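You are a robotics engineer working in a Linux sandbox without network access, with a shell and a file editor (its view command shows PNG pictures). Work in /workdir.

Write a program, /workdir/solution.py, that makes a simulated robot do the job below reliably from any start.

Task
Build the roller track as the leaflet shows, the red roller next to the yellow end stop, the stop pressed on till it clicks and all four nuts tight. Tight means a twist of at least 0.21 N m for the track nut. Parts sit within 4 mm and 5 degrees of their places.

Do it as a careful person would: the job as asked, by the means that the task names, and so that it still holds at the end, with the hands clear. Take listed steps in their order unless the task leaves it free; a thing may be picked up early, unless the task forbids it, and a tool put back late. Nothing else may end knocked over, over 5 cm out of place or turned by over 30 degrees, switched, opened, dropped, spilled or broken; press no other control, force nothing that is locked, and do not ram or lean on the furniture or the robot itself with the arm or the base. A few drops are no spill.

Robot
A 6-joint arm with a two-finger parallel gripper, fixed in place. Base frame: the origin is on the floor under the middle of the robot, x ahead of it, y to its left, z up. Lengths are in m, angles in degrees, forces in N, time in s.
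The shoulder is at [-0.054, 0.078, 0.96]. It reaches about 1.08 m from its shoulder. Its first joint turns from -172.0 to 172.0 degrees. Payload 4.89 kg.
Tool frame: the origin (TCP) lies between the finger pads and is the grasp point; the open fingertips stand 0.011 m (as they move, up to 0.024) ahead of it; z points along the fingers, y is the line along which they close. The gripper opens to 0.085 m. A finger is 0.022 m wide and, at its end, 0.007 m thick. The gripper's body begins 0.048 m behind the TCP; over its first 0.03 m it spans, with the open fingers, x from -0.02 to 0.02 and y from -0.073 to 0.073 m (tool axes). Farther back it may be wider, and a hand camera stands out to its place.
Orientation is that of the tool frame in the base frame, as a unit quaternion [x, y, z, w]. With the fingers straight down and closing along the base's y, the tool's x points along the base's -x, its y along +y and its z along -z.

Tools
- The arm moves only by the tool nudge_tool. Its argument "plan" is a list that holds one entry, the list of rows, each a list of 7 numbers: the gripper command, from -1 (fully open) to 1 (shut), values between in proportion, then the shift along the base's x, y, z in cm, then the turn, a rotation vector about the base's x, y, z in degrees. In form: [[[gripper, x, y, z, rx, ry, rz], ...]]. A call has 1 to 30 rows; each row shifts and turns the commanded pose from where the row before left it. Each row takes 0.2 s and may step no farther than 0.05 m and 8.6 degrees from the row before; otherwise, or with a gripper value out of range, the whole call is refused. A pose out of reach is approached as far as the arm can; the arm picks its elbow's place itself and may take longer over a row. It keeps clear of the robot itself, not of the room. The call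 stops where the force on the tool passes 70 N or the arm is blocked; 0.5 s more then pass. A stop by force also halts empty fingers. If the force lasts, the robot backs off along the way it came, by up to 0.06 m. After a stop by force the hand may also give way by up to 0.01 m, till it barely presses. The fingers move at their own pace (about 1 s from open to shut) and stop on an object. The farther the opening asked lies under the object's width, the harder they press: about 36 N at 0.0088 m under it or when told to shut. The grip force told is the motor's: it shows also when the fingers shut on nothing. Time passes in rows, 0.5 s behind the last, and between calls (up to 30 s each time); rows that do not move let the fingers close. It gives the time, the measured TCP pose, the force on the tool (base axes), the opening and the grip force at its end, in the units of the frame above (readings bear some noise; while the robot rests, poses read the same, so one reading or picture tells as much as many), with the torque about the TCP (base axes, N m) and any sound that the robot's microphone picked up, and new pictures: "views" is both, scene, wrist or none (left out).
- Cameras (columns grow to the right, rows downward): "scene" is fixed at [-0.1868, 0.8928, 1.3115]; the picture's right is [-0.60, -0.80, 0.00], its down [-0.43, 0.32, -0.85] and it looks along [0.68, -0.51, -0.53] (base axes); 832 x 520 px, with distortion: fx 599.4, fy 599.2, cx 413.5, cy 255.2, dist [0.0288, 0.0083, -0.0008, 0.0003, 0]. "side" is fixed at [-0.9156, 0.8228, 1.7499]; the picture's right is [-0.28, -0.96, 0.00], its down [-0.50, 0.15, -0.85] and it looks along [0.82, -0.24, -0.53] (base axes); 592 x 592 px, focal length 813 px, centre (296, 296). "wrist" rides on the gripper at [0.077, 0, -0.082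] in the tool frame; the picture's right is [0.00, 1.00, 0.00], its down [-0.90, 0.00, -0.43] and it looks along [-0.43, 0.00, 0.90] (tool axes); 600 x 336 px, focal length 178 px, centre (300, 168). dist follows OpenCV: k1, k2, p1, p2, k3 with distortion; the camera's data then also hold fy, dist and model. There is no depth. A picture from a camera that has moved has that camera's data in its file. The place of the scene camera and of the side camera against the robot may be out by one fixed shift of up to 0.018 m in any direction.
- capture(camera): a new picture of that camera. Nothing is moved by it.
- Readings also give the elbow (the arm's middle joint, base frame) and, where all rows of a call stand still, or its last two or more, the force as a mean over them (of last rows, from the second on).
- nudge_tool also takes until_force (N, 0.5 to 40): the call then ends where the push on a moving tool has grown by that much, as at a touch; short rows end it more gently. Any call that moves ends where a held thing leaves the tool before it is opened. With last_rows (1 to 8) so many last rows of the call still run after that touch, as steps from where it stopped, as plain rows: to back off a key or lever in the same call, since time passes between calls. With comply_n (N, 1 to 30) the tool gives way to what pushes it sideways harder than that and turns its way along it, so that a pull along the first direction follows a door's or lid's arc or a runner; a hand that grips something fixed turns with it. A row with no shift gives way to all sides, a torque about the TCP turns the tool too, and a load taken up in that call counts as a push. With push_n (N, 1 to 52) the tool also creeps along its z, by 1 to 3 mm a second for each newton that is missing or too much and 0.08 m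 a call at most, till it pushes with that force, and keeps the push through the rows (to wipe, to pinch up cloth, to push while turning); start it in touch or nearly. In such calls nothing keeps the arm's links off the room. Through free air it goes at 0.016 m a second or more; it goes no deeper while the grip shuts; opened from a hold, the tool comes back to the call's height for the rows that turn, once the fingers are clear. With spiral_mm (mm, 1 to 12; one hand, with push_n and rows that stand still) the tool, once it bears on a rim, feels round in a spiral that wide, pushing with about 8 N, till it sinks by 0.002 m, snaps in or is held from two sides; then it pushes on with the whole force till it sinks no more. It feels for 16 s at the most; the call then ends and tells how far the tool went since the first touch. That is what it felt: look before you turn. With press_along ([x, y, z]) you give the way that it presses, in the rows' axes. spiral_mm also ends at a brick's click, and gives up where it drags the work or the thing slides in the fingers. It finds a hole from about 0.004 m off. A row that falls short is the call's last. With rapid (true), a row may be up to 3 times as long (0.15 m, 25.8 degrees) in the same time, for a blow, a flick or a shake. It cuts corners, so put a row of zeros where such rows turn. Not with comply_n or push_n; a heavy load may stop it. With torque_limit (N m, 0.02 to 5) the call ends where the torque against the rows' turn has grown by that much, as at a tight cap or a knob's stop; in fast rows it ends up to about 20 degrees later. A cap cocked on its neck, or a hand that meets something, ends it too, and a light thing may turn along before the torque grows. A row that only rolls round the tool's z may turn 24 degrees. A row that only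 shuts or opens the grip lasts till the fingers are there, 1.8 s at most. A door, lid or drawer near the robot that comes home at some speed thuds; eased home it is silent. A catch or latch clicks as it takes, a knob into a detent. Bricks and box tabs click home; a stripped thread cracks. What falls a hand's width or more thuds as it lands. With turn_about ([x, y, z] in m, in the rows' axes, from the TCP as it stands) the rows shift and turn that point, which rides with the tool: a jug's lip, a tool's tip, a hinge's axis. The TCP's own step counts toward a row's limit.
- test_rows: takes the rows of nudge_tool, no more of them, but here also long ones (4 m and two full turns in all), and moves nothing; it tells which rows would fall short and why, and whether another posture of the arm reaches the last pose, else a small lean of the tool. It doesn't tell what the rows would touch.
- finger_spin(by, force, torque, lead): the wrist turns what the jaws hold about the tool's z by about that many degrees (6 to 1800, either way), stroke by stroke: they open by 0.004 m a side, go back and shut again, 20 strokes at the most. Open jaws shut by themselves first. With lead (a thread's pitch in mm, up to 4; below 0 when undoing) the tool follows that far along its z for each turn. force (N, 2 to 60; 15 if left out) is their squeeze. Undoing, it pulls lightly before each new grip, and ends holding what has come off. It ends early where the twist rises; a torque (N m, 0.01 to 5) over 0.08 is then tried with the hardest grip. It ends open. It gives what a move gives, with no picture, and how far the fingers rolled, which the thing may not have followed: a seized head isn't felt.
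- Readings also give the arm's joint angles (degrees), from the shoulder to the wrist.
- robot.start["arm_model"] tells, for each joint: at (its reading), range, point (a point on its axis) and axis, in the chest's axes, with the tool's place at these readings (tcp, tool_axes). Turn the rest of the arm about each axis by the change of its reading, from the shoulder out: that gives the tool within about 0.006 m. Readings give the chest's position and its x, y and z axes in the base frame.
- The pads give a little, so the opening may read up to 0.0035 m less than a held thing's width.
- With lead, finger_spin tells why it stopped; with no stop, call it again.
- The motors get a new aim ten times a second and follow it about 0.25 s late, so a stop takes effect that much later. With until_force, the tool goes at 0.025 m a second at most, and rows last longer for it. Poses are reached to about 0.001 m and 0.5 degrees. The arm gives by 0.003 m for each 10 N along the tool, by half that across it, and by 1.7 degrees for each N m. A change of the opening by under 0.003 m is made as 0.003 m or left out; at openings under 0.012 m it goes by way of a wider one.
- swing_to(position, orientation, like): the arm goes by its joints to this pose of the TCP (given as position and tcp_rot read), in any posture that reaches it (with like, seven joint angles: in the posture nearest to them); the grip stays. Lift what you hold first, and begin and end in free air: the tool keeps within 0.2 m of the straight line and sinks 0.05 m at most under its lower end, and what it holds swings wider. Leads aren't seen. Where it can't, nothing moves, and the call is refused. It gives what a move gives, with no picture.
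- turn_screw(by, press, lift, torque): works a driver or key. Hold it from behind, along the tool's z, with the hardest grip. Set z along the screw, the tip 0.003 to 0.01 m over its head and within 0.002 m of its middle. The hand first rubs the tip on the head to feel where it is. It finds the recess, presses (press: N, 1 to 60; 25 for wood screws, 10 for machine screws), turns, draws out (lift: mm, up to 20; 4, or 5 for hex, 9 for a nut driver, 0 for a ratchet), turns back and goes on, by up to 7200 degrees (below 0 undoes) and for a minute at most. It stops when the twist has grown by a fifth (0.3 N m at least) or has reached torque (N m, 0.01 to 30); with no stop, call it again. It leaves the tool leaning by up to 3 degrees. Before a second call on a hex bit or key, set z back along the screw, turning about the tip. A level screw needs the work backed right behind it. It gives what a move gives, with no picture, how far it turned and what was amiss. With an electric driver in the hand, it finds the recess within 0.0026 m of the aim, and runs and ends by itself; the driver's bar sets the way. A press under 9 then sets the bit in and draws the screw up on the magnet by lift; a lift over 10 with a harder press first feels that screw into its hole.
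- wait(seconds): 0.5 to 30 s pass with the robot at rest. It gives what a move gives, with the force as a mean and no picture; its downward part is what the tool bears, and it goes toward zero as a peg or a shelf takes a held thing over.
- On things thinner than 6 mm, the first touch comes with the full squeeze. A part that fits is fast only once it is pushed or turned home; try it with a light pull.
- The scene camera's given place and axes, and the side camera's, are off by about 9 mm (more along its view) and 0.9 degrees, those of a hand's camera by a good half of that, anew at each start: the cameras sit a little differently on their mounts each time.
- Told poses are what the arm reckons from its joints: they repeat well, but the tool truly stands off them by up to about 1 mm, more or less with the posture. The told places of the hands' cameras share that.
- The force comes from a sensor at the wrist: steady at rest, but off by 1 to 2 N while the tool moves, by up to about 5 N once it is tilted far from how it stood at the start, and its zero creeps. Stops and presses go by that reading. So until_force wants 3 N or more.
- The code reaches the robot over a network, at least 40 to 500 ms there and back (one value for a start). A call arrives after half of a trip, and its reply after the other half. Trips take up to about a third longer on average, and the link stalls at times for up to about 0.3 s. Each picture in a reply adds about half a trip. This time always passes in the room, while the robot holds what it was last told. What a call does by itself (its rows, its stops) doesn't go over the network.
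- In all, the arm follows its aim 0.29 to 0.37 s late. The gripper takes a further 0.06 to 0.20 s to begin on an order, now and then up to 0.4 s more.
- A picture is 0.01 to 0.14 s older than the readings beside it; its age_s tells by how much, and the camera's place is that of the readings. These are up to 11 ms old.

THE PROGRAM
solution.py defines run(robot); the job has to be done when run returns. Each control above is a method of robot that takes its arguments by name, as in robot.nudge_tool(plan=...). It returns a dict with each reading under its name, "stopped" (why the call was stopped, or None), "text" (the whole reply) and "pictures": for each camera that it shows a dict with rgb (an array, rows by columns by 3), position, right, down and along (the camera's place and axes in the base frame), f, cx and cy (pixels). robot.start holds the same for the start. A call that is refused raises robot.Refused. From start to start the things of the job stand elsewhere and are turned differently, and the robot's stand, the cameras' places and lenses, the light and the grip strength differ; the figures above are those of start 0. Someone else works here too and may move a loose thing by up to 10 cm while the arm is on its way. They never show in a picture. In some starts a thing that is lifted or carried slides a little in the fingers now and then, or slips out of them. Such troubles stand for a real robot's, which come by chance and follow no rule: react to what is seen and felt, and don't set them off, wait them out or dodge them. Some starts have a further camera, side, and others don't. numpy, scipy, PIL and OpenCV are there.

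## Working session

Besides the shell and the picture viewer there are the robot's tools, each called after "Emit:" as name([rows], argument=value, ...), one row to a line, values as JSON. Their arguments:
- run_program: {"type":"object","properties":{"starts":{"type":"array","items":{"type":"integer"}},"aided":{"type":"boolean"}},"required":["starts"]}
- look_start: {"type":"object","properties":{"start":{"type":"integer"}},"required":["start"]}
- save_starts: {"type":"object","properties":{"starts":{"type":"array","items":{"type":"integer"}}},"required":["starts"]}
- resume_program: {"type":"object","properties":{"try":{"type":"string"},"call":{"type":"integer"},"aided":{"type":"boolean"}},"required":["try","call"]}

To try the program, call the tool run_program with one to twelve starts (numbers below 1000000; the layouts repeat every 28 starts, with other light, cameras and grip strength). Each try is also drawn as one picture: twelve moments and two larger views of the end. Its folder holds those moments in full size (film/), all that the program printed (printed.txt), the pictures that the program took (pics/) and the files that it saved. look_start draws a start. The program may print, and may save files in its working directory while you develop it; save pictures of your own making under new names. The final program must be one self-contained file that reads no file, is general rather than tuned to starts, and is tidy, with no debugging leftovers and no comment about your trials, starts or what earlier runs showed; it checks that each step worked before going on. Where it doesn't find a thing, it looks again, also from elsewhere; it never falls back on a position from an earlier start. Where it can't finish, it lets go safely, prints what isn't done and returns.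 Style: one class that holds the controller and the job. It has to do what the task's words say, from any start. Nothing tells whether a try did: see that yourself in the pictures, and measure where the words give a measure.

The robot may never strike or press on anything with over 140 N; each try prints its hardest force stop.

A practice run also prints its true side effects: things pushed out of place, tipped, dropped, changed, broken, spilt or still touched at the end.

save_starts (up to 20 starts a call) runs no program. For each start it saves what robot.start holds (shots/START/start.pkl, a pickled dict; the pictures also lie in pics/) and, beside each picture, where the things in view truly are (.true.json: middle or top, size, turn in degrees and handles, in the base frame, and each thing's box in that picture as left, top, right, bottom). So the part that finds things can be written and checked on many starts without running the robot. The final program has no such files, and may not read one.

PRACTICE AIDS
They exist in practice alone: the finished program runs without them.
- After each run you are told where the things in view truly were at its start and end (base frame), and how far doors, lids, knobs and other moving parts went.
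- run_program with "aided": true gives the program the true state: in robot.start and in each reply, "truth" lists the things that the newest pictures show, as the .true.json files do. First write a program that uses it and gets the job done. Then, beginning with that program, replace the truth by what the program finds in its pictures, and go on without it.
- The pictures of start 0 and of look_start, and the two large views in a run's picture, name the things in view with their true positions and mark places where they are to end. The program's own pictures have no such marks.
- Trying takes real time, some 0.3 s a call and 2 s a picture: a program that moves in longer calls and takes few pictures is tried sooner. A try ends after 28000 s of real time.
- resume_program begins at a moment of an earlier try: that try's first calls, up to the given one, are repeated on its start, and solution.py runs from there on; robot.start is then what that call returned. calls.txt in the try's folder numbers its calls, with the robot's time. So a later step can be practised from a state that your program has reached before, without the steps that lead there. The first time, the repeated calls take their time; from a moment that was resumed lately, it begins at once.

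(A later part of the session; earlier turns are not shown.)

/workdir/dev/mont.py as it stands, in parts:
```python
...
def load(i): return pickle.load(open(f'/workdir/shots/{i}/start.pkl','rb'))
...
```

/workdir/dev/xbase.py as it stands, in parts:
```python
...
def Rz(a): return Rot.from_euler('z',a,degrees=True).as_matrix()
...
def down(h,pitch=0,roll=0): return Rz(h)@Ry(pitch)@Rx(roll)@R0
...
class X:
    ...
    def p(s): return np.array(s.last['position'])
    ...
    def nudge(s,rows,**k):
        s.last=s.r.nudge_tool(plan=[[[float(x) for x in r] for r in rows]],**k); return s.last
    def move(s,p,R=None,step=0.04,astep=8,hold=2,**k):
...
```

```bash
cd /workdir; cat $(ls -d runs/* | tail -1)/printed.txt
```

```text
move 3.4 dp [ 0.3 -0.4 -0.1] dr [ 0.11 -0.04 -0.2 ] cam rot err [ 0.188  0.022 -0.209] campos [ 0.39 -0.79 -0.3 ] [26.5, 28.8, 0.0, 82.3, 111.1, 89.8, 70.7]
{'stopped': None, 'time': 3.4, 'position': [0.6003, 0.4196, 0.9499], 'tcp_rot': [0.376, 0.926, 0.001, 0.0], 'wrist_force': [-0.6, -0.1, 0.1], 'mean force': [0.25, 0.04, -0.09], 'ft_torque': [0.05, -0.12, 0.0], 'width': 0.0851, 'grasp_force': 0.0, 'joint angles': [26.5, 28.8, 0.0, 82.3, 111.1, 89.8, 70.7], 'elbow': [0.2399, 0.0971, 1.3331], "joints allow a turn about the tool's z of": [100.0, -240.0], 'chest position': [0.0003, -0.0001, 0.9599], 'chest axes': [[1.0, 0.0, 0.0], [0.0, 1.0, 0.0], [0.0, 0.0, 1.0]]}
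wait 5.0 dp [ 0.2 -0.3  0. ] dr [ 0.11 -0.04 -0.2 ]  [26.5, 28.7, 0.0, 82.3, 111.1, 89.9, 70.7]
wait 6.5 dp [ 0.2 -0.3  0. ] dr [ 0.11 -0.04 -0.2 ]  [26.5, 28.7, 0.0, 82.3, 111.1, 89.9, 70.7]
dict_keys(['stopped', 'text', 'taken', 'pictures'])
taken
[ 0.193 -0.005 -0.181]
zero 7.8 dp [ 0.2 -0.3  0. ] dr [ 0.11 -0.04 -0.2 ] cam rot err [ 0.193 -0.005 -0.181] campos [ 0.19 -0.69 -0.2 ] [26.5, 28.7, 0.0, 82.3, 111.1, 89.9, 70.7]
zero 9.0 dp [ 0.2 -0.3  0. ] dr [ 0.11 -0.04 -0.2 ] cam rot err [ 0.193 -0.005 -0.181] campos [ 0.19 -0.69 -0.2 ] [26.5, 28.7, 0.0, 82.3, 111.1, 89.9, 70.7]
zero 10.2 dp [ 0.2 -0.3  0. ] dr [ 0.11 -0.04 -0.2 ] cam rot err [ 0.193 -0.005 -0.181] campos [ 0.19 -0.69 -0.2 ] [26.5, 28.7, 0.0, 82.3, 111.1, 89.9, 70.7]
again 11.6 dp [-0.2  0.1  0.2] dr [-0.06  0.15  0.06] cam rot err [-0.034  0.161  0.157] campos [-0.11 -0.29 -0.1 ] [26.6, 28.9, 0.0, 82.0, 110.7, 90.0, 70.4]
again 13.0 dp [-0.2  0.1  0.2] dr [-0.06  0.15  0.06] cam rot err [-0.038  0.157  0.157] campos [-0.21 -0.29 -0.1 ] [26.6, 28.9, 0.0, 82.0, 110.7, 90.0, 70.4]
again 14.4 dp [-0.3  0.1  0.2] dr [-0.06  0.15  0.06] cam rot err [-0.04   0.159  0.157] campos [-0.21 -0.29 -0.1 ] [26.6, 28.9, 0.0, 82.0, 110.7, 90.0, 70.4]
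again 15.8 dp [ 0.6 -0.6 -0.7] dr [-0.   -0.62  0.1 ] cam rot err [ 0.071 -0.532  0.159] campos [-0.71 -0.99 -1.6 ] [26.6, 28.6, 0.0, 82.7, 111.8, 90.2, 70.5]
again 17.2 dp [ 0.  -0.1  0.2] dr [-0.02  0.26  0.06] cam rot err [-0.031  0.18   0.148] campos [-0.51 -0.19 -0.1 ] [26.6, 28.9, 0.0, 82.0, 110.7, 90.0, 70.5]
down4 18.4 dp [-0.2 -0.2  0.7] dr [-0.02  0.26  0.06] cam rot err [-0.052  0.175  0.154] campos [-0.31 -0.39  0.2 ] [26.6, 29.0, 0.0, 82.3, 111.2, 90.0, 70.5]
down4 19.6 dp [-0.1 -0.1  0. ] dr [-0.02  0.26  0.06] cam rot err [-0.027  0.175  0.147] campos [-0.41 -0.29 -0.1 ] [26.6, 29.3, 0.0, 82.7, 111.8, 90.0, 70.5]
down4 20.8 dp [-0.1  0.1  0.4] dr [-0.06  0.15  0.06] cam rot err [-0.007  0.165  0.152] campos [-0.31  0.01 -0.2 ] [26.6, 29.5, 0.0, 82.9, 112.2, 90.0, 70.4]
down4 22.0 dp [-0.1  0.1  0.6] dr [-0.02  0.26  0.06] cam rot err [-0.041  0.17   0.141] campos [-0.11 -0.29  0.2 ] [26.6, 29.7, 0.0, 83.2, 112.7, 90.0, 70.4]
down4 23.2 dp [-0.3  0.2 -0.3] dr [-0.02  0.26  0.06] cam rot err [-0.052  0.196  0.146] campos [-0.21 -0.19 -0.7 ] [26.6, 29.9, 0.0, 83.6, 113.3, 90.0, 70.4]
down10 uf 25.0 dp [ 0.  -0.1  0.6] dr [-0.02  0.26  0.06] cam rot err [-0.04   0.165  0.164] campos [-0.11 -0.29  0.4 ] [26.6, 30.4, 0.0, 84.2, 114.5, 90.0, 70.4]
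down10 uf 26.8 dp [ 0.  -0.2  0.2] dr [-0.02  0.26  0.06] cam rot err [-0.034  0.164  0.146] campos [-0.11  0.01 -0.2 ] [26.6, 31.0, 0.0, 84.9, 115.8, 90.0, 70.4]
down10 uf 28.6 dp [ 0.1 -0.3  0.4] dr [-0.02  0.26  0.06] cam rot err [-0.048  0.18   0.148] campos [-0.21 -0.29 -0.2 ] [26.6, 31.6, 0.0, 85.6, 117.0, 90.0, 70.4]
x.2 29.6 dp [-0.1 -0.3  0.5] dr [-0.02  0.26  0.06] cam rot err [-0.041  0.164  0.147] campos [-0.41 -0.29  0.  ] [26.6, 31.6, 0.0, 85.6, 117.0, 90.0, 70.4]
x.2 30.6 dp [-0.3 -0.3  0.5] dr [-0.02  0.26  0.06] cam rot err [-0.04   0.165  0.147] campos [-0.61 -0.29  0.  ] [26.6, 31.6, 0.0, 85.6, 117.0, 90.0, 70.4]
x.2 31.6 dp [0.  0.6 0.6] dr [-0.02  0.26  0.06] cam rot err [-0.035  0.169  0.149] campos [-0.11  0.51  0.2 ] [26.6, 31.7, 0.0, 85.4, 116.9, 90.0, 70.5]
x.2 32.5 dp [-0.2  0.6  0.6] dr [-0.02  0.26  0.06] cam rot err [-0.029  0.167  0.148] campos [-0.31  0.51  0.2 ] [26.6, 31.7, 0.0, 85.4, 116.9, 90.0, 70.5]
x.2 33.6 dp [-0.4  0.6  0.6] dr [-0.02  0.26  0.06] cam rot err [-0.029  0.167  0.148] campos [-0.51  0.51  0.2 ] [26.6, 31.7, 0.0, 85.4, 116.9, 90.0, 70.5]
rz.1 34.6 dp [-0.4  0.6  0.6] dr [-0.02  0.26 -0.04] cam rot err [-0.029  0.168  0.048] campos [-0.42  0.61  0.2 ] [26.6, 31.7, 0.0, 85.4, 116.9, 90.0, 70.5]
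rz.1 35.6 dp [-0.4  0.6  0.6] dr [-0.02  0.26 -0.14] cam rot err [-0.029  0.168 -0.052] campos [-0.32  0.7   0.2 ] [26.6, 31.7, 0.0, 85.4, 116.9, 90.0, 70.5]
rz.1 36.5 dp [-0.4  0.6  0.6] dr [-0.02  0.26 -0.24] cam rot err [-0.03   0.167 -0.152] campos [-0.23  0.8   0.1 ] [26.6, 31.7, 0.0, 85.4, 116.9, 90.0, 70.5]
rz.1 37.5 dp [-0.4  0.6  0.6] dr [-0.02  0.26 -0.34] cam rot err [-0.03   0.167 -0.252] campos [-0.14  0.9   0.1 ] [26.6, 31.7, 0.0, 85.4, 116.9, 90.0, 70.5]
rz.1 38.5 dp [-0.4  0.6  0.6] dr [-0.02  0.26 -0.44] cam rot err [-0.029  0.168 -0.352] campos [-0.05  1.    0.1 ] [26.6, 31.7, 0.0, 85.4, 116.9, 90.0, 70.5]
far 39.7 dp [-0.1 -0.4 -0.4] dr [-0.06  0.15  0.17] cam rot err [-0.019  0.164  0.204] campos [-0.05 -0.9  -0.8 ] [28.2, 40.8, 0.0, 70.2, 110.8, 90.0, 71.6]
  fix 40.7 dp [ 0.  -0.4 -0.2] dr [0.04 0.11 0.07]  [28.2, 40.7, 0.0, 70.4, 111.1, 89.9, 71.6]
  fix 41.7 dp [ 0.5  0.3 -0.3] dr [0.04 0.11 0.17]  [28.2, 40.8, 0.0, 70.1, 110.9, 89.9, 71.6]
far 42.8 dp [-0.3 -0.1  0.2] dr [-0.28 -0.38  0.07] cam rot err [-0.237 -0.417  0.121] campos [-1.25  0.1  -1.1 ] [33.7, 40.0, 0.0, 71.6, 111.7, 90.5, 77.1]
  fix 43.8 dp [-0.1 -0.1  0.2] dr [0.04 0.11 0.07]  [33.5, 40.0, 0.0, 71.5, 111.5, 89.9, 76.9]
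  fix 44.8 dp [0.5 0.7 0.1] dr [ 0.53 -0.21 -0.4 ]  [33.5, 39.9, 0.0, 71.7, 112.1, 89.7, 77.4]
far 46.0 dp [-1.1 -0.4 -0.2] dr [-0.13  0.3   0.32] cam rot err [-0.097  0.275  0.295] campos [-1.15 -0.8  -0.4 ] [34.6, 50.5, 0.0, 52.4, 102.6, 90.0, 77.8]
  fix 47.0 dp [ 0.7 -0.4 -0.1] dr [-0.34 -0.23 -0.19]  [34.7, 50.7, 0.0, 52.2, 102.8, 90.4, 78.4]
  fix 48.0 dp [0.  0.5 0.2] dr [ 0.36 -0.02 -0.19]  [34.5, 50.4, 0.0, 52.8, 103.5, 89.8, 78.3]
far 49.4 dp [-0.2 -0.1 -0.2] dr [-0.17  0.19  0.32] cam rot err [-0.106  0.164  0.309] campos [-0.45 -0.4  -0.7 ] [39.5, 50.9, 0.0, 51.7, 102.4, 90.0, 82.7]
  fix 50.4 dp [ 0.5  0.4 -0.3] dr [ 0.36 -0.02 -0.19]  [39.5, 50.8, 0.0, 52.1, 103.2, 89.8, 83.2]
  fix 51.3 dp [-0.2 -0.3  1. ] dr [-0.34 -0.23  0.32]  [39.6, 50.9, 0.0, 51.7, 102.5, 90.4, 82.8]
far 52.5 dp [-0.7 -0.  -0.2] dr [-0.06  0.15 -0.19] cam rot err [-0.051  0.226 -0.16 ] campos [-0.25 -0.   -0.4 ] [39.9, 67.4, 0.0, 19.9, 87.0, 89.9, 83.6]
  fix 53.5 dp [ 0.2  0.5 -0.9] dr [-0.06  0.15 -0.19]  [40.0, 67.7, 0.0, 19.2, 86.8, 89.9, 83.6]
  fix 54.4 dp [0.4 0.1 0.3] dr [ 0.36 -0.02  0.32]  [39.9, 66.9, 0.0, 20.9, 88.1, 89.8, 83.1]
far 55.5 dp [-0.1 -0.2  0.1] dr [-0.34 -0.23 -0.19] cam rot err [-0.364 -0.26  -0.224] campos [-0.85  0.3  -1.2 ] [44.6, 70.7, 0.0, 13.2, 83.8, 90.5, 88.4]
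  fix 56.6 dp [ 0.  -0.3  0.2] dr [-0.06  0.15  0.32]  [44.5, 70.8, 0.0, 13.0, 83.6, 89.9, 87.7]
  fix 57.5 dp [ 0.4  0.3 -0.2] dr [ 0.36 -0.02 -0.29]  [44.5, 69.9, 0.0, 14.9, 85.1, 89.8, 88.2]
```

```bash
cd /workdir; cat dev/xbase.py > solution.py; cat >> solution.py <<'E'
def run(robot):
    x=X(robot)
    def camR(p): return np.array([p['right'],p['down'],p['along']]).T
    M=np.array([[0,1,0],[-0.9031,0,-0.4295],[-0.4295,0,0.9031]]).T
    P0=np.array([0.6,0.42,0.95]);Rr=down(-44)
    x.move(P0,Rr)
    log=[]
    cp=np.zeros(3);cr=np.eye(3)
    prev=None
    def rep(tag):
        nonlocal prev
        cur=np.r_[(x.p-P0)*1000,Rot.from_matrix(x.R@Rr.T).as_rotvec(degrees=True)*3]
        if prev is None or np.abs(cur-prev).max()>0.35:
            x.nudge([[-1,0,0,0,0,0,0]]*2,views='wrist')
            C=camR(x.last['pictures']['wrist'])
            e=Rot.from_matrix(C@M.T@Rr.T).as_rotvec(degrees=True)
            print(tag,'cmd',np.round(cp,2),np.round(Rot.from_matrix(cr).as_rotvec(degrees=True),2),'p',np.round((x.p-P0)*1000,2),'r',np.round(e,3))
            prev=np.r_[(x.p-P0)*1000,Rot.from_matrix(x.R@Rr.T).as_rotvec(degrees=True)*3]
    rep('0')
    for ax in range(3):
        for sg in (1,-1):
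            for i in range(20 if sg>0 else 12):
                d=np.zeros(3);d[ax]=0.2*sg;cp+=d
                x.nudge([[-1,*(d/10),0,0,0],[-1,0,0,0,0,0,0]]);rep('t%d'%ax)
    for ax in (2,0,1):
        for sg in (1,-1):
            for i in range(20 if sg>0 else 12):
                d=np.zeros(3);d[ax]=0.1*sg;cr=Rot.from_rotvec(d,degrees=True).as_matrix()@cr
                x.nudge([[-1,0,0,0,*d],[-1,0,0,0,0,0,0]]);rep('r%d'%ax)
    for i in range(8):
        R=Rz(0.13*i)@Rr; cr=Rz(0.13*i); cp=np.array([0.3*i,0,0])
        x.last=robot.swing_to(position=list(P0+cp/1000),orientation=list(Rot.from_matrix(R).as_quat()))
        prev=None; print(x.last['position'],x.last['tcp_rot'],x.last['time']);rep('swing')
E
```

```text
(no output)
```

Emit:
run_program(starts=[0])

```text
start 0: the program ran to its end; ended at 293 s after 251 calls; force stops 0; side effects: none; picture: runs/005_start0/film.png
truly, at the start (base frame, m): track bed middle [0.651, 0.454, 0.769], turned -44.0 degrees; side rail middle [0.785, 0.285, 0.755], turned 49.0 degrees; keeper bar middle [0.857, 0.122, 0.755], turned 49.0 degrees; side rail middle [0.753, 0.184, 0.755], turned 45.0 degrees; keeper bar middle [0.899, 0.085, 0.755], turned 49.0 degrees; track roller middle [0.351, 0.632, 0.76], turned -53.0 degrees; track roller middle [0.377, 0.598, 0.76], turned -53.0 degrees; track roller middle [0.404, 0.564, 0.76], turned -53.0 degrees; track roller middle [0.273, 0.734, 0.76], turned -53.0 degrees; track roller middle [0.299, 0.7, 0.76], turned -53.0 degrees; brake roller middle [0.325, 0.666, 0.76], turned -53.0 degrees; track nut middle [0.442, 0.422, 0.748], turned -175.0 degrees; track nut middle [0.413, 0.367, 0.748], turned 21.0 degrees; track nut middle [0.507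, 0.302, 0.748], turned -45.0 degrees; track nut middle [0.496, 0.401, 0.748], turned -24.0 degrees; end stop middle [0.594, 0.234, 0.749], turned 152.0 degrees
truly, at the end (base frame, m): track bed middle [0.651, 0.454, 0.769], turned -44.0 degrees; side rail middle [0.785, 0.285, 0.755], turned 49.0 degrees; keeper bar middle [0.857, 0.122, 0.755], turned 49.0 degrees; side rail middle [0.753, 0.184, 0.755], turned 45.0 degrees; keeper bar middle [0.899, 0.085, 0.755], turned 49.0 degrees; track roller middle [0.351, 0.632, 0.76], turned -53.0 degrees; track roller middle [0.377, 0.598, 0.76], turned -53.0 degrees; track roller middle [0.404, 0.564, 0.76], turned -53.0 degrees; track roller middle [0.273, 0.734, 0.76], turned -53.0 degrees; track roller middle [0.299, 0.7, 0.76], turned -53.0 degrees; brake roller middle [0.325, 0.666, 0.76], turned -53.0 degrees; track nut middle [0.442, 0.422, 0.748], turned -175.0 degrees; track nut middle [0.413, 0.367, 0.748], turned 21.0 degrees; track nut middle [0.507, 0.302, 0.748], turned -45.0 degrees; track nut middle [0.496, 0.401, 0.748], turned -24.0 degrees; end stop middle [0.594, 0.234, 0.749], turned 152.0 degrees
0.  0.9] p [1.6 1.8 1.3] r [-0.013  0.293  1.059]
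r2 cmd [1.6 1.6 1.6] [0.  0.  1.4] p [1.6 1.8 1.3] r [-0.01   0.283  1.54 ]
r2 cmd [1.6 1.6 1.6] [0.  0.  1.9] p [1.6 1.8 1.3] r [-0.006  0.293  2.042]
r2 cmd [1.6 1.6 1.6] [0.  0.  1.6] p [1.6 1.8 1.3] r [-0.008  0.286  1.529]
r2 cmd [1.6 1.6 1.6] [0.  0.  1.1] p [1.6 1.8 1.3] r [-0.012  0.293  1.034]
r0 cmd [1.6 1.6 1.6] [ 0.2 -0.   0.8] p [1.6 1.7 1.4] r [ 0.392 -0.009  1.045]
r0 cmd [1.6 1.6 1.6] [ 0.8  -0.01  0.8 ] p [1.6 1.6 1.3] r [1.084 0.083 1.046]
r0 cmd [1.6 1.6 1.6] [ 1.5  -0.01  0.8 ] p [1.5 1.5 1.3] r [ 1.482 -0.218  1.055]
r0 cmd [1.6 1.6 1.6] [ 1.7  -0.01  0.8 ] p [1.6 1.4 1.3] r [1.786 0.163 1.034]
r0 cmd [1.6 1.6 1.6] [ 1.3  -0.01  0.8 ] p [1.5 1.4 1.3] r [ 1.481 -0.203  1.045]
r0 cmd [1.6 1.6 1.6] [ 1.2  -0.01  0.8 ] p [1.6 1.5 1.3] r [1.071 0.083 1.052]
r1 cmd [1.6 1.6 1.6] [0.8  0.39 0.8 ] p [1.6 1.6 1.3] r [0.709 0.379 1.028]
r1 cmd [1.6 1.6 1.6] [0.8  0.69 0.8 ] p [1.7 1.5 1.4] r [0.993 0.773 1.034]
r1 cmd [1.6 1.6 1.6] [0.81 1.19 0.79] p [1.9 1.5 1.4] r [0.905 1.478 1.024]
r1 cmd [1.6 1.6 1.6] [0.81 1.89 0.79] p [1.7 0.9 1.6] r [0.808 2.175 1.011]
r1 cmd [1.6 1.6 1.6] [0.81 1.69 0.79] p [1.5 0.9 1.7] r [0.88  1.491 1.019]
r1 cmd [1.6 1.6 1.6] [0.81 0.99 0.79] p [1.5 1.  1.7] r [0.612 1.076 1.032]
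r1 cmd [1.6 1.6 1.6] [0.81 0.79 0.79] p [1.4 0.9 1.7] r [0.978 0.757 1.026]
[0.6001, 0.4199, 0.9495] [0.375, 0.927, -0.001, -0.002] 276.3
swing cmd [0. 0. 0.] [0. 0. 0.] p [ 0.1 -0.1 -0.3] r [-0.002  0.278  0.011]
[0.6001, 0.4199, 0.9497] [0.375, 0.927, -0.001, -0.002] 278.4
swing cmd [0.3 0.  0. ] [0.   0.   0.13] p [ 0.1 -0.1 -0.4] r [-0.002  0.278  0.011]
[0.6001, 0.4199, 0.9497] [0.375, 0.927, -0.001, -0.002] 280.6
swing cmd [0.6 0.  0. ] [0.   0.   0.26] p [ 0.1 -0.1 -0.4] r [-0.002  0.278  0.011]
[0.6013, 0.4199, 0.9498] [0.371, 0.929, -0.001, -0.002] 282.7
swing cmd [0.9 0.  0. ] [0.   0.   0.39] p [1.1 0.  0. ] r [0.003 0.277 0.521]
[0.601, 0.42, 0.95] [0.371, 0.929, -0.001, -0.002] 284.9
swing cmd [1.2 0.  0. ] [0.   0.   0.52] p [1.1 0.  0. ] r [0.001 0.281 0.52 ]
[0.601, 0.42, 0.9499] [0.371, 0.929, -0.001, -0.002] 287.0
swing cmd [1.5 0.  0. ] [0.   0.   0.65] p [ 1.   0.  -0.1] r [0.003 0.283 0.52 ]
[0.602, 0.4193, 0.9501] [0.371, 0.929, -0.001, -0.002] 289.2
swing cmd [1.8 0.  0. ] [0.   0.   0.78] p [ 2.  -0.6  0.1] r [-0.008  0.283  0.516]
[0.6026, 0.4203, 0.95] [0.367, 0.93, -0.001, -0.002] 291.3
swing cmd [2.1 0.  0. ] [0.   0.   0.91] p [2.6 0.3 0. ] r [0.002 0.293 1.023]
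```

```bash
cd /workdir; cat $(ls -d runs/* | tail -1)/printed.txt
```

```text
0 cmd [0. 0. 0.] [0. 0. 0.] p [-0.1 -0.6 -0.1] r [-0.002  0.295  0.038]
t0 cmd [0.4 0.  0. ] [0. 0. 0.] p [ 0.3 -0.3  0.2] r [-0.003  0.296  0.044]
t0 cmd [1.4 0.  0. ] [0. 0. 0.] p [ 1.9 -0.2  0. ] r [-0.015  0.3    0.046]
t0 cmd [2.6 0.  0. ] [0. 0. 0.] p [ 2.7 -0.7  0.2] r [-0.009  0.286  0.052]
t0 cmd [3.2 0.  0. ] [0. 0. 0.] p [ 3.1 -0.2  0.1] r [-0.009  0.295  0.054]
t0 cmd [3.8 0.  0. ] [0. 0. 0.] p [ 4.  -0.6  0.1] r [-0.017  0.3    0.048]
t0 cmd [3.4 0.  0. ] [0. 0. 0.] p [3.4 0.  0.3] r [-0.023  0.298  0.043]
t0 cmd [2.6 0.  0. ] [0. 0. 0.] p [ 2.9 -0.4  0.2] r [-0.023  0.298  0.043]
t0 cmd [2. 0. 0.] [0. 0. 0.] p [1.8 0.3 0.1] r [-0.004  0.29   0.047]
t0 cmd [1.6 0.  0. ] [0. 0. 0.] p [ 1.5 -0.5  0.1] r [-0.003  0.3    0.055]
t1 cmd [1.6 0.4 0. ] [0. 0. 0.] p [2.1 0.1 0.2] r [-0.007  0.299  0.039]
t1 cmd [1.6 1.  0. ] [0. 0. 0.] p [1.3 0.6 0.1] r [-0.015  0.3    0.046]
t1 cmd [1.6 1.6 0. ] [0. 0. 0.] p [2.  1.4 0.1] r [-0.013  0.287  0.046]
t1 cmd [1.6 2.6 0. ] [0. 0. 0.] p [1.2 2.  0.1] r [-0.003  0.295  0.057]
t1 cmd [1.6 3.  0. ] [0. 0. 0.] p [1.6 2.9 0.2] r [-0.009  0.298  0.054]
t1 cmd [1.6 2.4 0. ] [0. 0. 0.] p [1.1 2.2 0.3] r [-0.012  0.28   0.053]
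t1 cmd [1.6 2.2 0. ] [0. 0. 0.] p [1.5 2.  0.1] r [-0.008  0.278  0.054]
t2 cmd [1.6 1.6 1. ] [0. 0. 0.] p [1.5 1.8 1.5] r [-0.007  0.285  0.03 ]
t2 cmd [1.6 1.6 2. ] [0. 0. 0.] p [1.5 1.6 2.4] r [0.    0.296 0.03 ]
t2 cmd [1.6 1.6 3. ] [0. 0. 0.] p [1.6 1.8 3.3] r [-0.017  0.298  0.055]
t2 cmd [1.6 1.6 4. ] [0. 0. 0.] p [1.6 1.8 4.4] r [-0.005  0.315  0.052]
t2 cmd [1.6 1.6 3.4] [0. 0. 0.] p [1.5 1.9 3.3] r [-0.008  0.301  0.054]
t2 cmd [1.6 1.6 2.4] [0. 0. 0.] p [1.4 1.9 2.3] r [-0.014  0.307  0.054]
r2 cmd [1.6 1.6 1.6] [0.  0.  0.4] p [1.6 1.8 1.3] r [0.009 0.29  0.556]
r2 cmd [1.6 1.6 1.6] [0.  0.  0.9] p [1.6 1.8 1.3] r [-0.013  0.293  1.059]
r2 cmd [1.6 1.6 1.6] [0.  0.  1.4] p [1.6 1.8 1.3] r [-0.01   0.283  1.54 ]
r2 cmd [1.6 1.6 1.6] [0.  0.  1.9] p [1.6 1.8 1.3] r [-0.006  0.293  2.042]
r2 cmd [1.6 1.6 1.6] [0.  0.  1.6] p [1.6 1.8 1.3] r [-0.008  0.286  1.529]
r2 cmd [1.6 1.6 1.6] [0.  0.  1.1] p [1.6 1.8 1.3] r [-0.012  0.293  1.034]
r0 cmd [1.6 1.6 1.6] [ 0.2 -0.   0.8] p [1.6 1.7 1.4] r [ 0.392 -0.009  1.045]
r0 cmd [1.6 1.6 1.6] [ 0.8  -0.01  0.8 ] p [1.6 1.6 1.3] r [1.084 0.083 1.046]
r0 cmd [1.6 1.6 1.6] [ 1.5  -0.01  0.8 ] p [1.5 1.5 1.3] r [ 1.482 -0.218  1.055]
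r0 cmd [1.6 1.6 1.6] [ 1.7  -0.01  0.8 ] p [1.6 1.4 1.3] r [1.786 0.163 1.034]
r0 cmd [1.6 1.6 1.6] [ 1.3  -0.01  0.8 ] p [1.5 1.4 1.3] r [ 1.481 -0.203  1.045]
r0 cmd [1.6 1.6 1.6] [ 1.2  -0.01  0.8 ] p [1.6 1.5 1.3] r [1.071 0.083 1.052]
r1 cmd [1.6 1.6 1.6] [0.8  0.39 0.8 ] p [1.6 1.6 1.3] r [0.709 0.379 1.028]
r1 cmd [1.6 1.6 1.6] [0.8  0.69 0.8 ] p [1.7 1.5 1.4] r [0.993 0.773 1.034]
r1 cmd [1.6 1.6 1.6] [0.81 1.19 0.79] p [1.9 1.5 1.4] r [0.905 1.478 1.024]
r1 cmd [1.6 1.6 1.6] [0.81 1.89 0.79] p [1.7 0.9 1.6] r [0.808 2.175 1.011]
r1 cmd [1.6 1.6 1.6] [0.81 1.69 0.79] p [1.5 0.9 1.7] r [0.88  1.491 1.019]
r1 cmd [1.6 1.6 1.6] [0.81 0.99 0.79] p [1.5 1.  1.7] r [0.612 1.076 1.032]
r1 cmd [1.6 1.6 1.6] [0.81 0.79 0.79] p [1.4 0.9 1.7] r [0.978 0.757 1.026]
[0.6001, 0.4199, 0.9495] [0.375, 0.927, -0.001, -0.002] 276.3
swing cmd [0. 0. 0.] [0. 0. 0.] p [ 0.1 -0.1 -0.3] r [-0.002  0.278  0.011]
[0.6001, 0.4199, 0.9497] [0.375, 0.927, -0.001, -0.002] 278.4
swing cmd [0.3 0.  0. ] [0.   0.   0.13] p [ 0.1 -0.1 -0.4] r [-0.002  0.278  0.011]
[0.6001, 0.4199, 0.9497] [0.375, 0.927, -0.001, -0.002] 280.6
swing cmd [0.6 0.  0. ] [0.   0.   0.26] p [ 0.1 -0.1 -0.4] r [-0.002  0.278  0.011]
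[0.6013, 0.4199, 0.9498] [0.371, 0.929, -0.001, -0.002] 282.7
swing cmd [0.9 0.  0. ] [0.   0.   0.39] p [1.1 0.  0. ] r [0.003 0.277 0.521]
[0.601, 0.42, 0.95] [0.371, 0.929, -0.001, -0.002] 284.9
swing cmd [1.2 0.  0. ] [0.   0.   0.52] p [1.1 0.  0. ] r [0.001 0.281 0.52 ]
[0.601, 0.42, 0.9499] [0.371, 0.929, -0.001, -0.002] 287.0
swing cmd [1.5 0.  0. ] [0.   0.   0.65] p [ 1.   0.  -0.1] r [0.003 0.283 0.52 ]
[0.602, 0.4193, 0.9501] [0.371, 0.929, -0.001, -0.002] 289.2
swing cmd [1.8 0.  0. ] [0.   0.   0.78] p [ 2.  -0.6  0.1] r [-0.008  0.283  0.516]
[0.6026, 0.4203, 0.95] [0.367, 0.93, -0.001, -0.002] 291.3
swing cmd [2.1 0.  0. ] [0.   0.   0.91] p [2.6 0.3 0. ] r [0.002 0.293 1.023]
```

```bash
cd /workdir; cat > dev/crop.py <<'E'
import sys,cv2,numpy as np
def crops(lst,out,cols=3,size=500):
    ims=[]
    for f,cx,cy,r in lst:
        im=cv2.imread(f) if isinstance(f,str) else f
        c=cv2.getRectSubPix(im,(2*r,2*r),(cx,cy)); ims.append(cv2.resize(c,(size,size),interpolation=cv2.INTER_CUBIC))
    while len(ims)%cols: ims.append(np.zeros_like(ims[0]))
    cv2.imwrite(out,np.vstack([np.hstack(ims[i:i+cols]) for i in range(0,len(ims),cols)]))
E
python3 - <<'E'
import sys; sys.path.insert(0,'dev')
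from crop import *
d='runs/003_start0/pics/%03d_wrist.png'
crops([(d%15,300,175,45),(d%17,300,165,30),(d%25,312,265,35),(d%25,270,75,35),(d%22,165,125,35),(d%22,93,90,30),(d%15,440,220,45),(d%11,220,60,30),(d%22,290,35,35)],'v/a.png')
E
```

```text
(no output)
```

View /workdir/v/a.png

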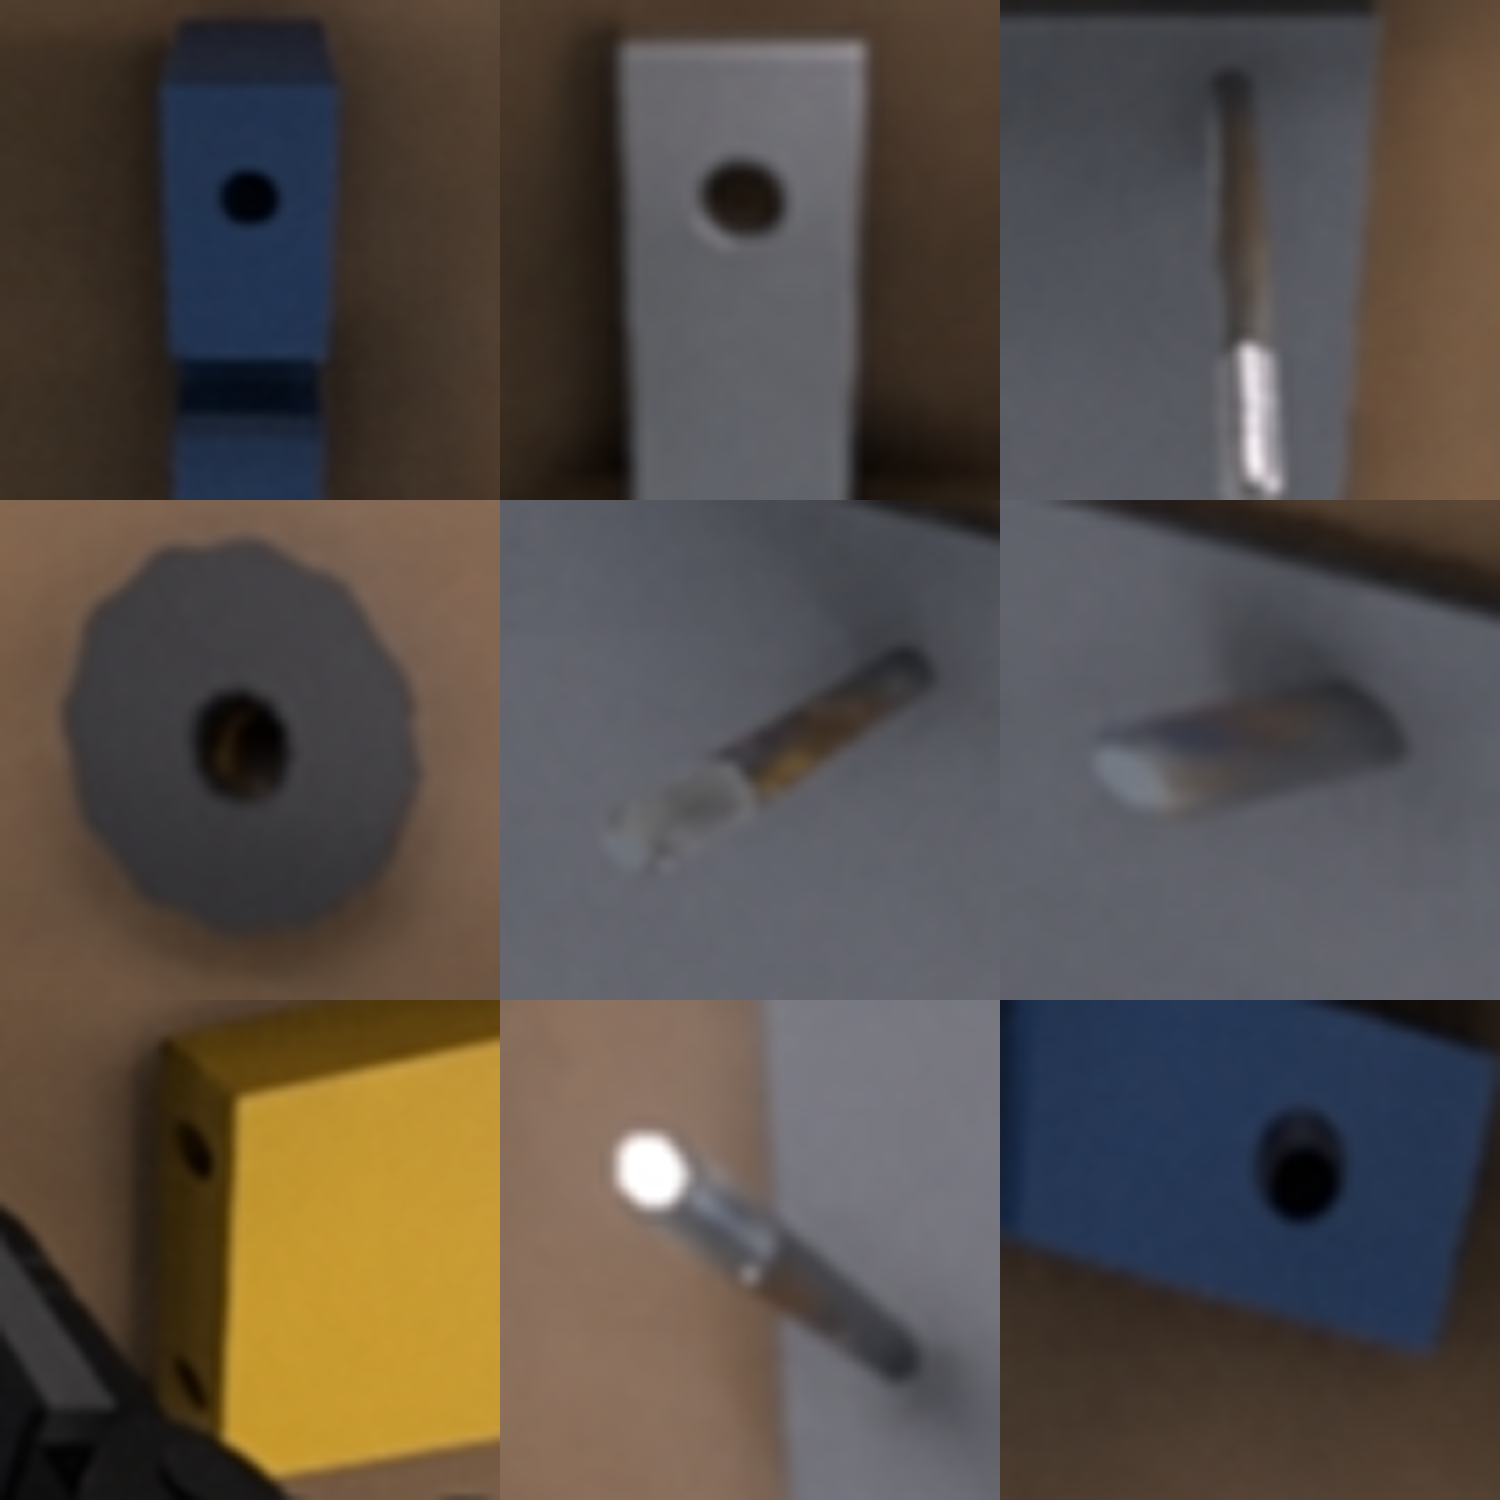

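```bash
cd /workdir; cat > dev/ba.py <<'E'
import numpy as np, cv2, json, glob
from scipy.spatial.transform import Rotation as Rot
from scipy.optimize import least_squares
from scipy import ndimage as ndi
def Rz(a): return Rot.from_euler('z',a,degrees=True).as_matrix()
def loadpic(f):
    j=json.load(open(f[:-4]+'.json')); j={k:(np.array(v) if isinstance(v,list) else v) for k,v in j.items()}
    j['rgb']=cv2.imread(f)[:,:,::-1].copy(); j['file']=f; return j
def camof(p,cal):
    R=np.array([p['right'],p['down'],p['along']]).T; U,_,V=np.linalg.svd(R); R=U@V
    return R@Rot.from_rotvec(cal[3:6]).as_matrix(), p['position']+R@cal[:3]
def proj(p,cal,P):
    R,c=camof(p,cal); q=(P-c)@R; xy=q[:,:2]/np.maximum(q[:,2:],1e-3)
    if len(cal)>6:
        xy=xy*(1+cal[9]*(xy**2).sum(1,keepdims=True)); return xy*(p['f']+cal[6])+[p['cx']-.5+cal[7],p['cy']-.5+cal[8]]
    return xy*p['f']+[p['cx']-.5,p['cy']-.5]
def ortho(p,cal,o,ex,ey,w,h,res):
    a=np.arange(-w/2,w/2,res);b=np.arange(h/2,-h/2,-res)
    A,B=np.meshgrid(a,b);P=o+A.reshape(-1,1)*ex+B.reshape(-1,1)*ey
    uv=proj(p,cal,P).reshape(*A.shape,2).astype(np.float32)
    return cv2.remap(p['rgb'],uv[...,0],uv[...,1],cv2.INTER_CUBIC)
def grid(im,w,h,res,step=0.01):
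    im=im.copy()
    for x in np.arange(-int(w/2/step),int(w/2/step)+1):
        u=int(round((x*step+w/2)/res)); 
        for y in np.arange(-int(h/2/step),int(h/2/step)+1):
            v=int(round((h/2-y*step)/res)); cv2.circle(im,(u,v),2 if x%5==0 and y%5==0 else 1,(0,255,0) if x%5==0 and y%5==0 else (255,0,0),-1)
    return im
E
python3 - <<'E'
import sys; sys.path.insert(0,'dev')
from ba import *
d='runs/003_start0/pics/%03d_wrist.png'
cal=np.zeros(6)
R=Rz(-44);res=0.00025
a=grid(ortho(loadpic(d%6),cal,np.array([.651,.454,.746]),R[:,0],R[:,1],.4,.24,res),.4,.24,res)
R=Rz(49)
b=grid(ortho(loadpic(d%11),cal,np.array([.785,.285,.77]),R[:,0],R[:,1],.4,.05,res),.4,.05,res)
c=grid(ortho(loadpic(d%14),cal,np.array([.857,.122,.758]),R[:,0],R[:,1],.4,.05,res),.4,.05,res)
R=Rz(37)
e=grid(ortho(loadpic(d%31),cal,np.array([.325,.666,.76]),R[:,0],R[:,1],.4,.12,res),.4,.12,res)
cv2.imwrite('v/a.png',np.vstack([a,b,c,e])[:,:,::-1])
E
```

```text
(no output)
```

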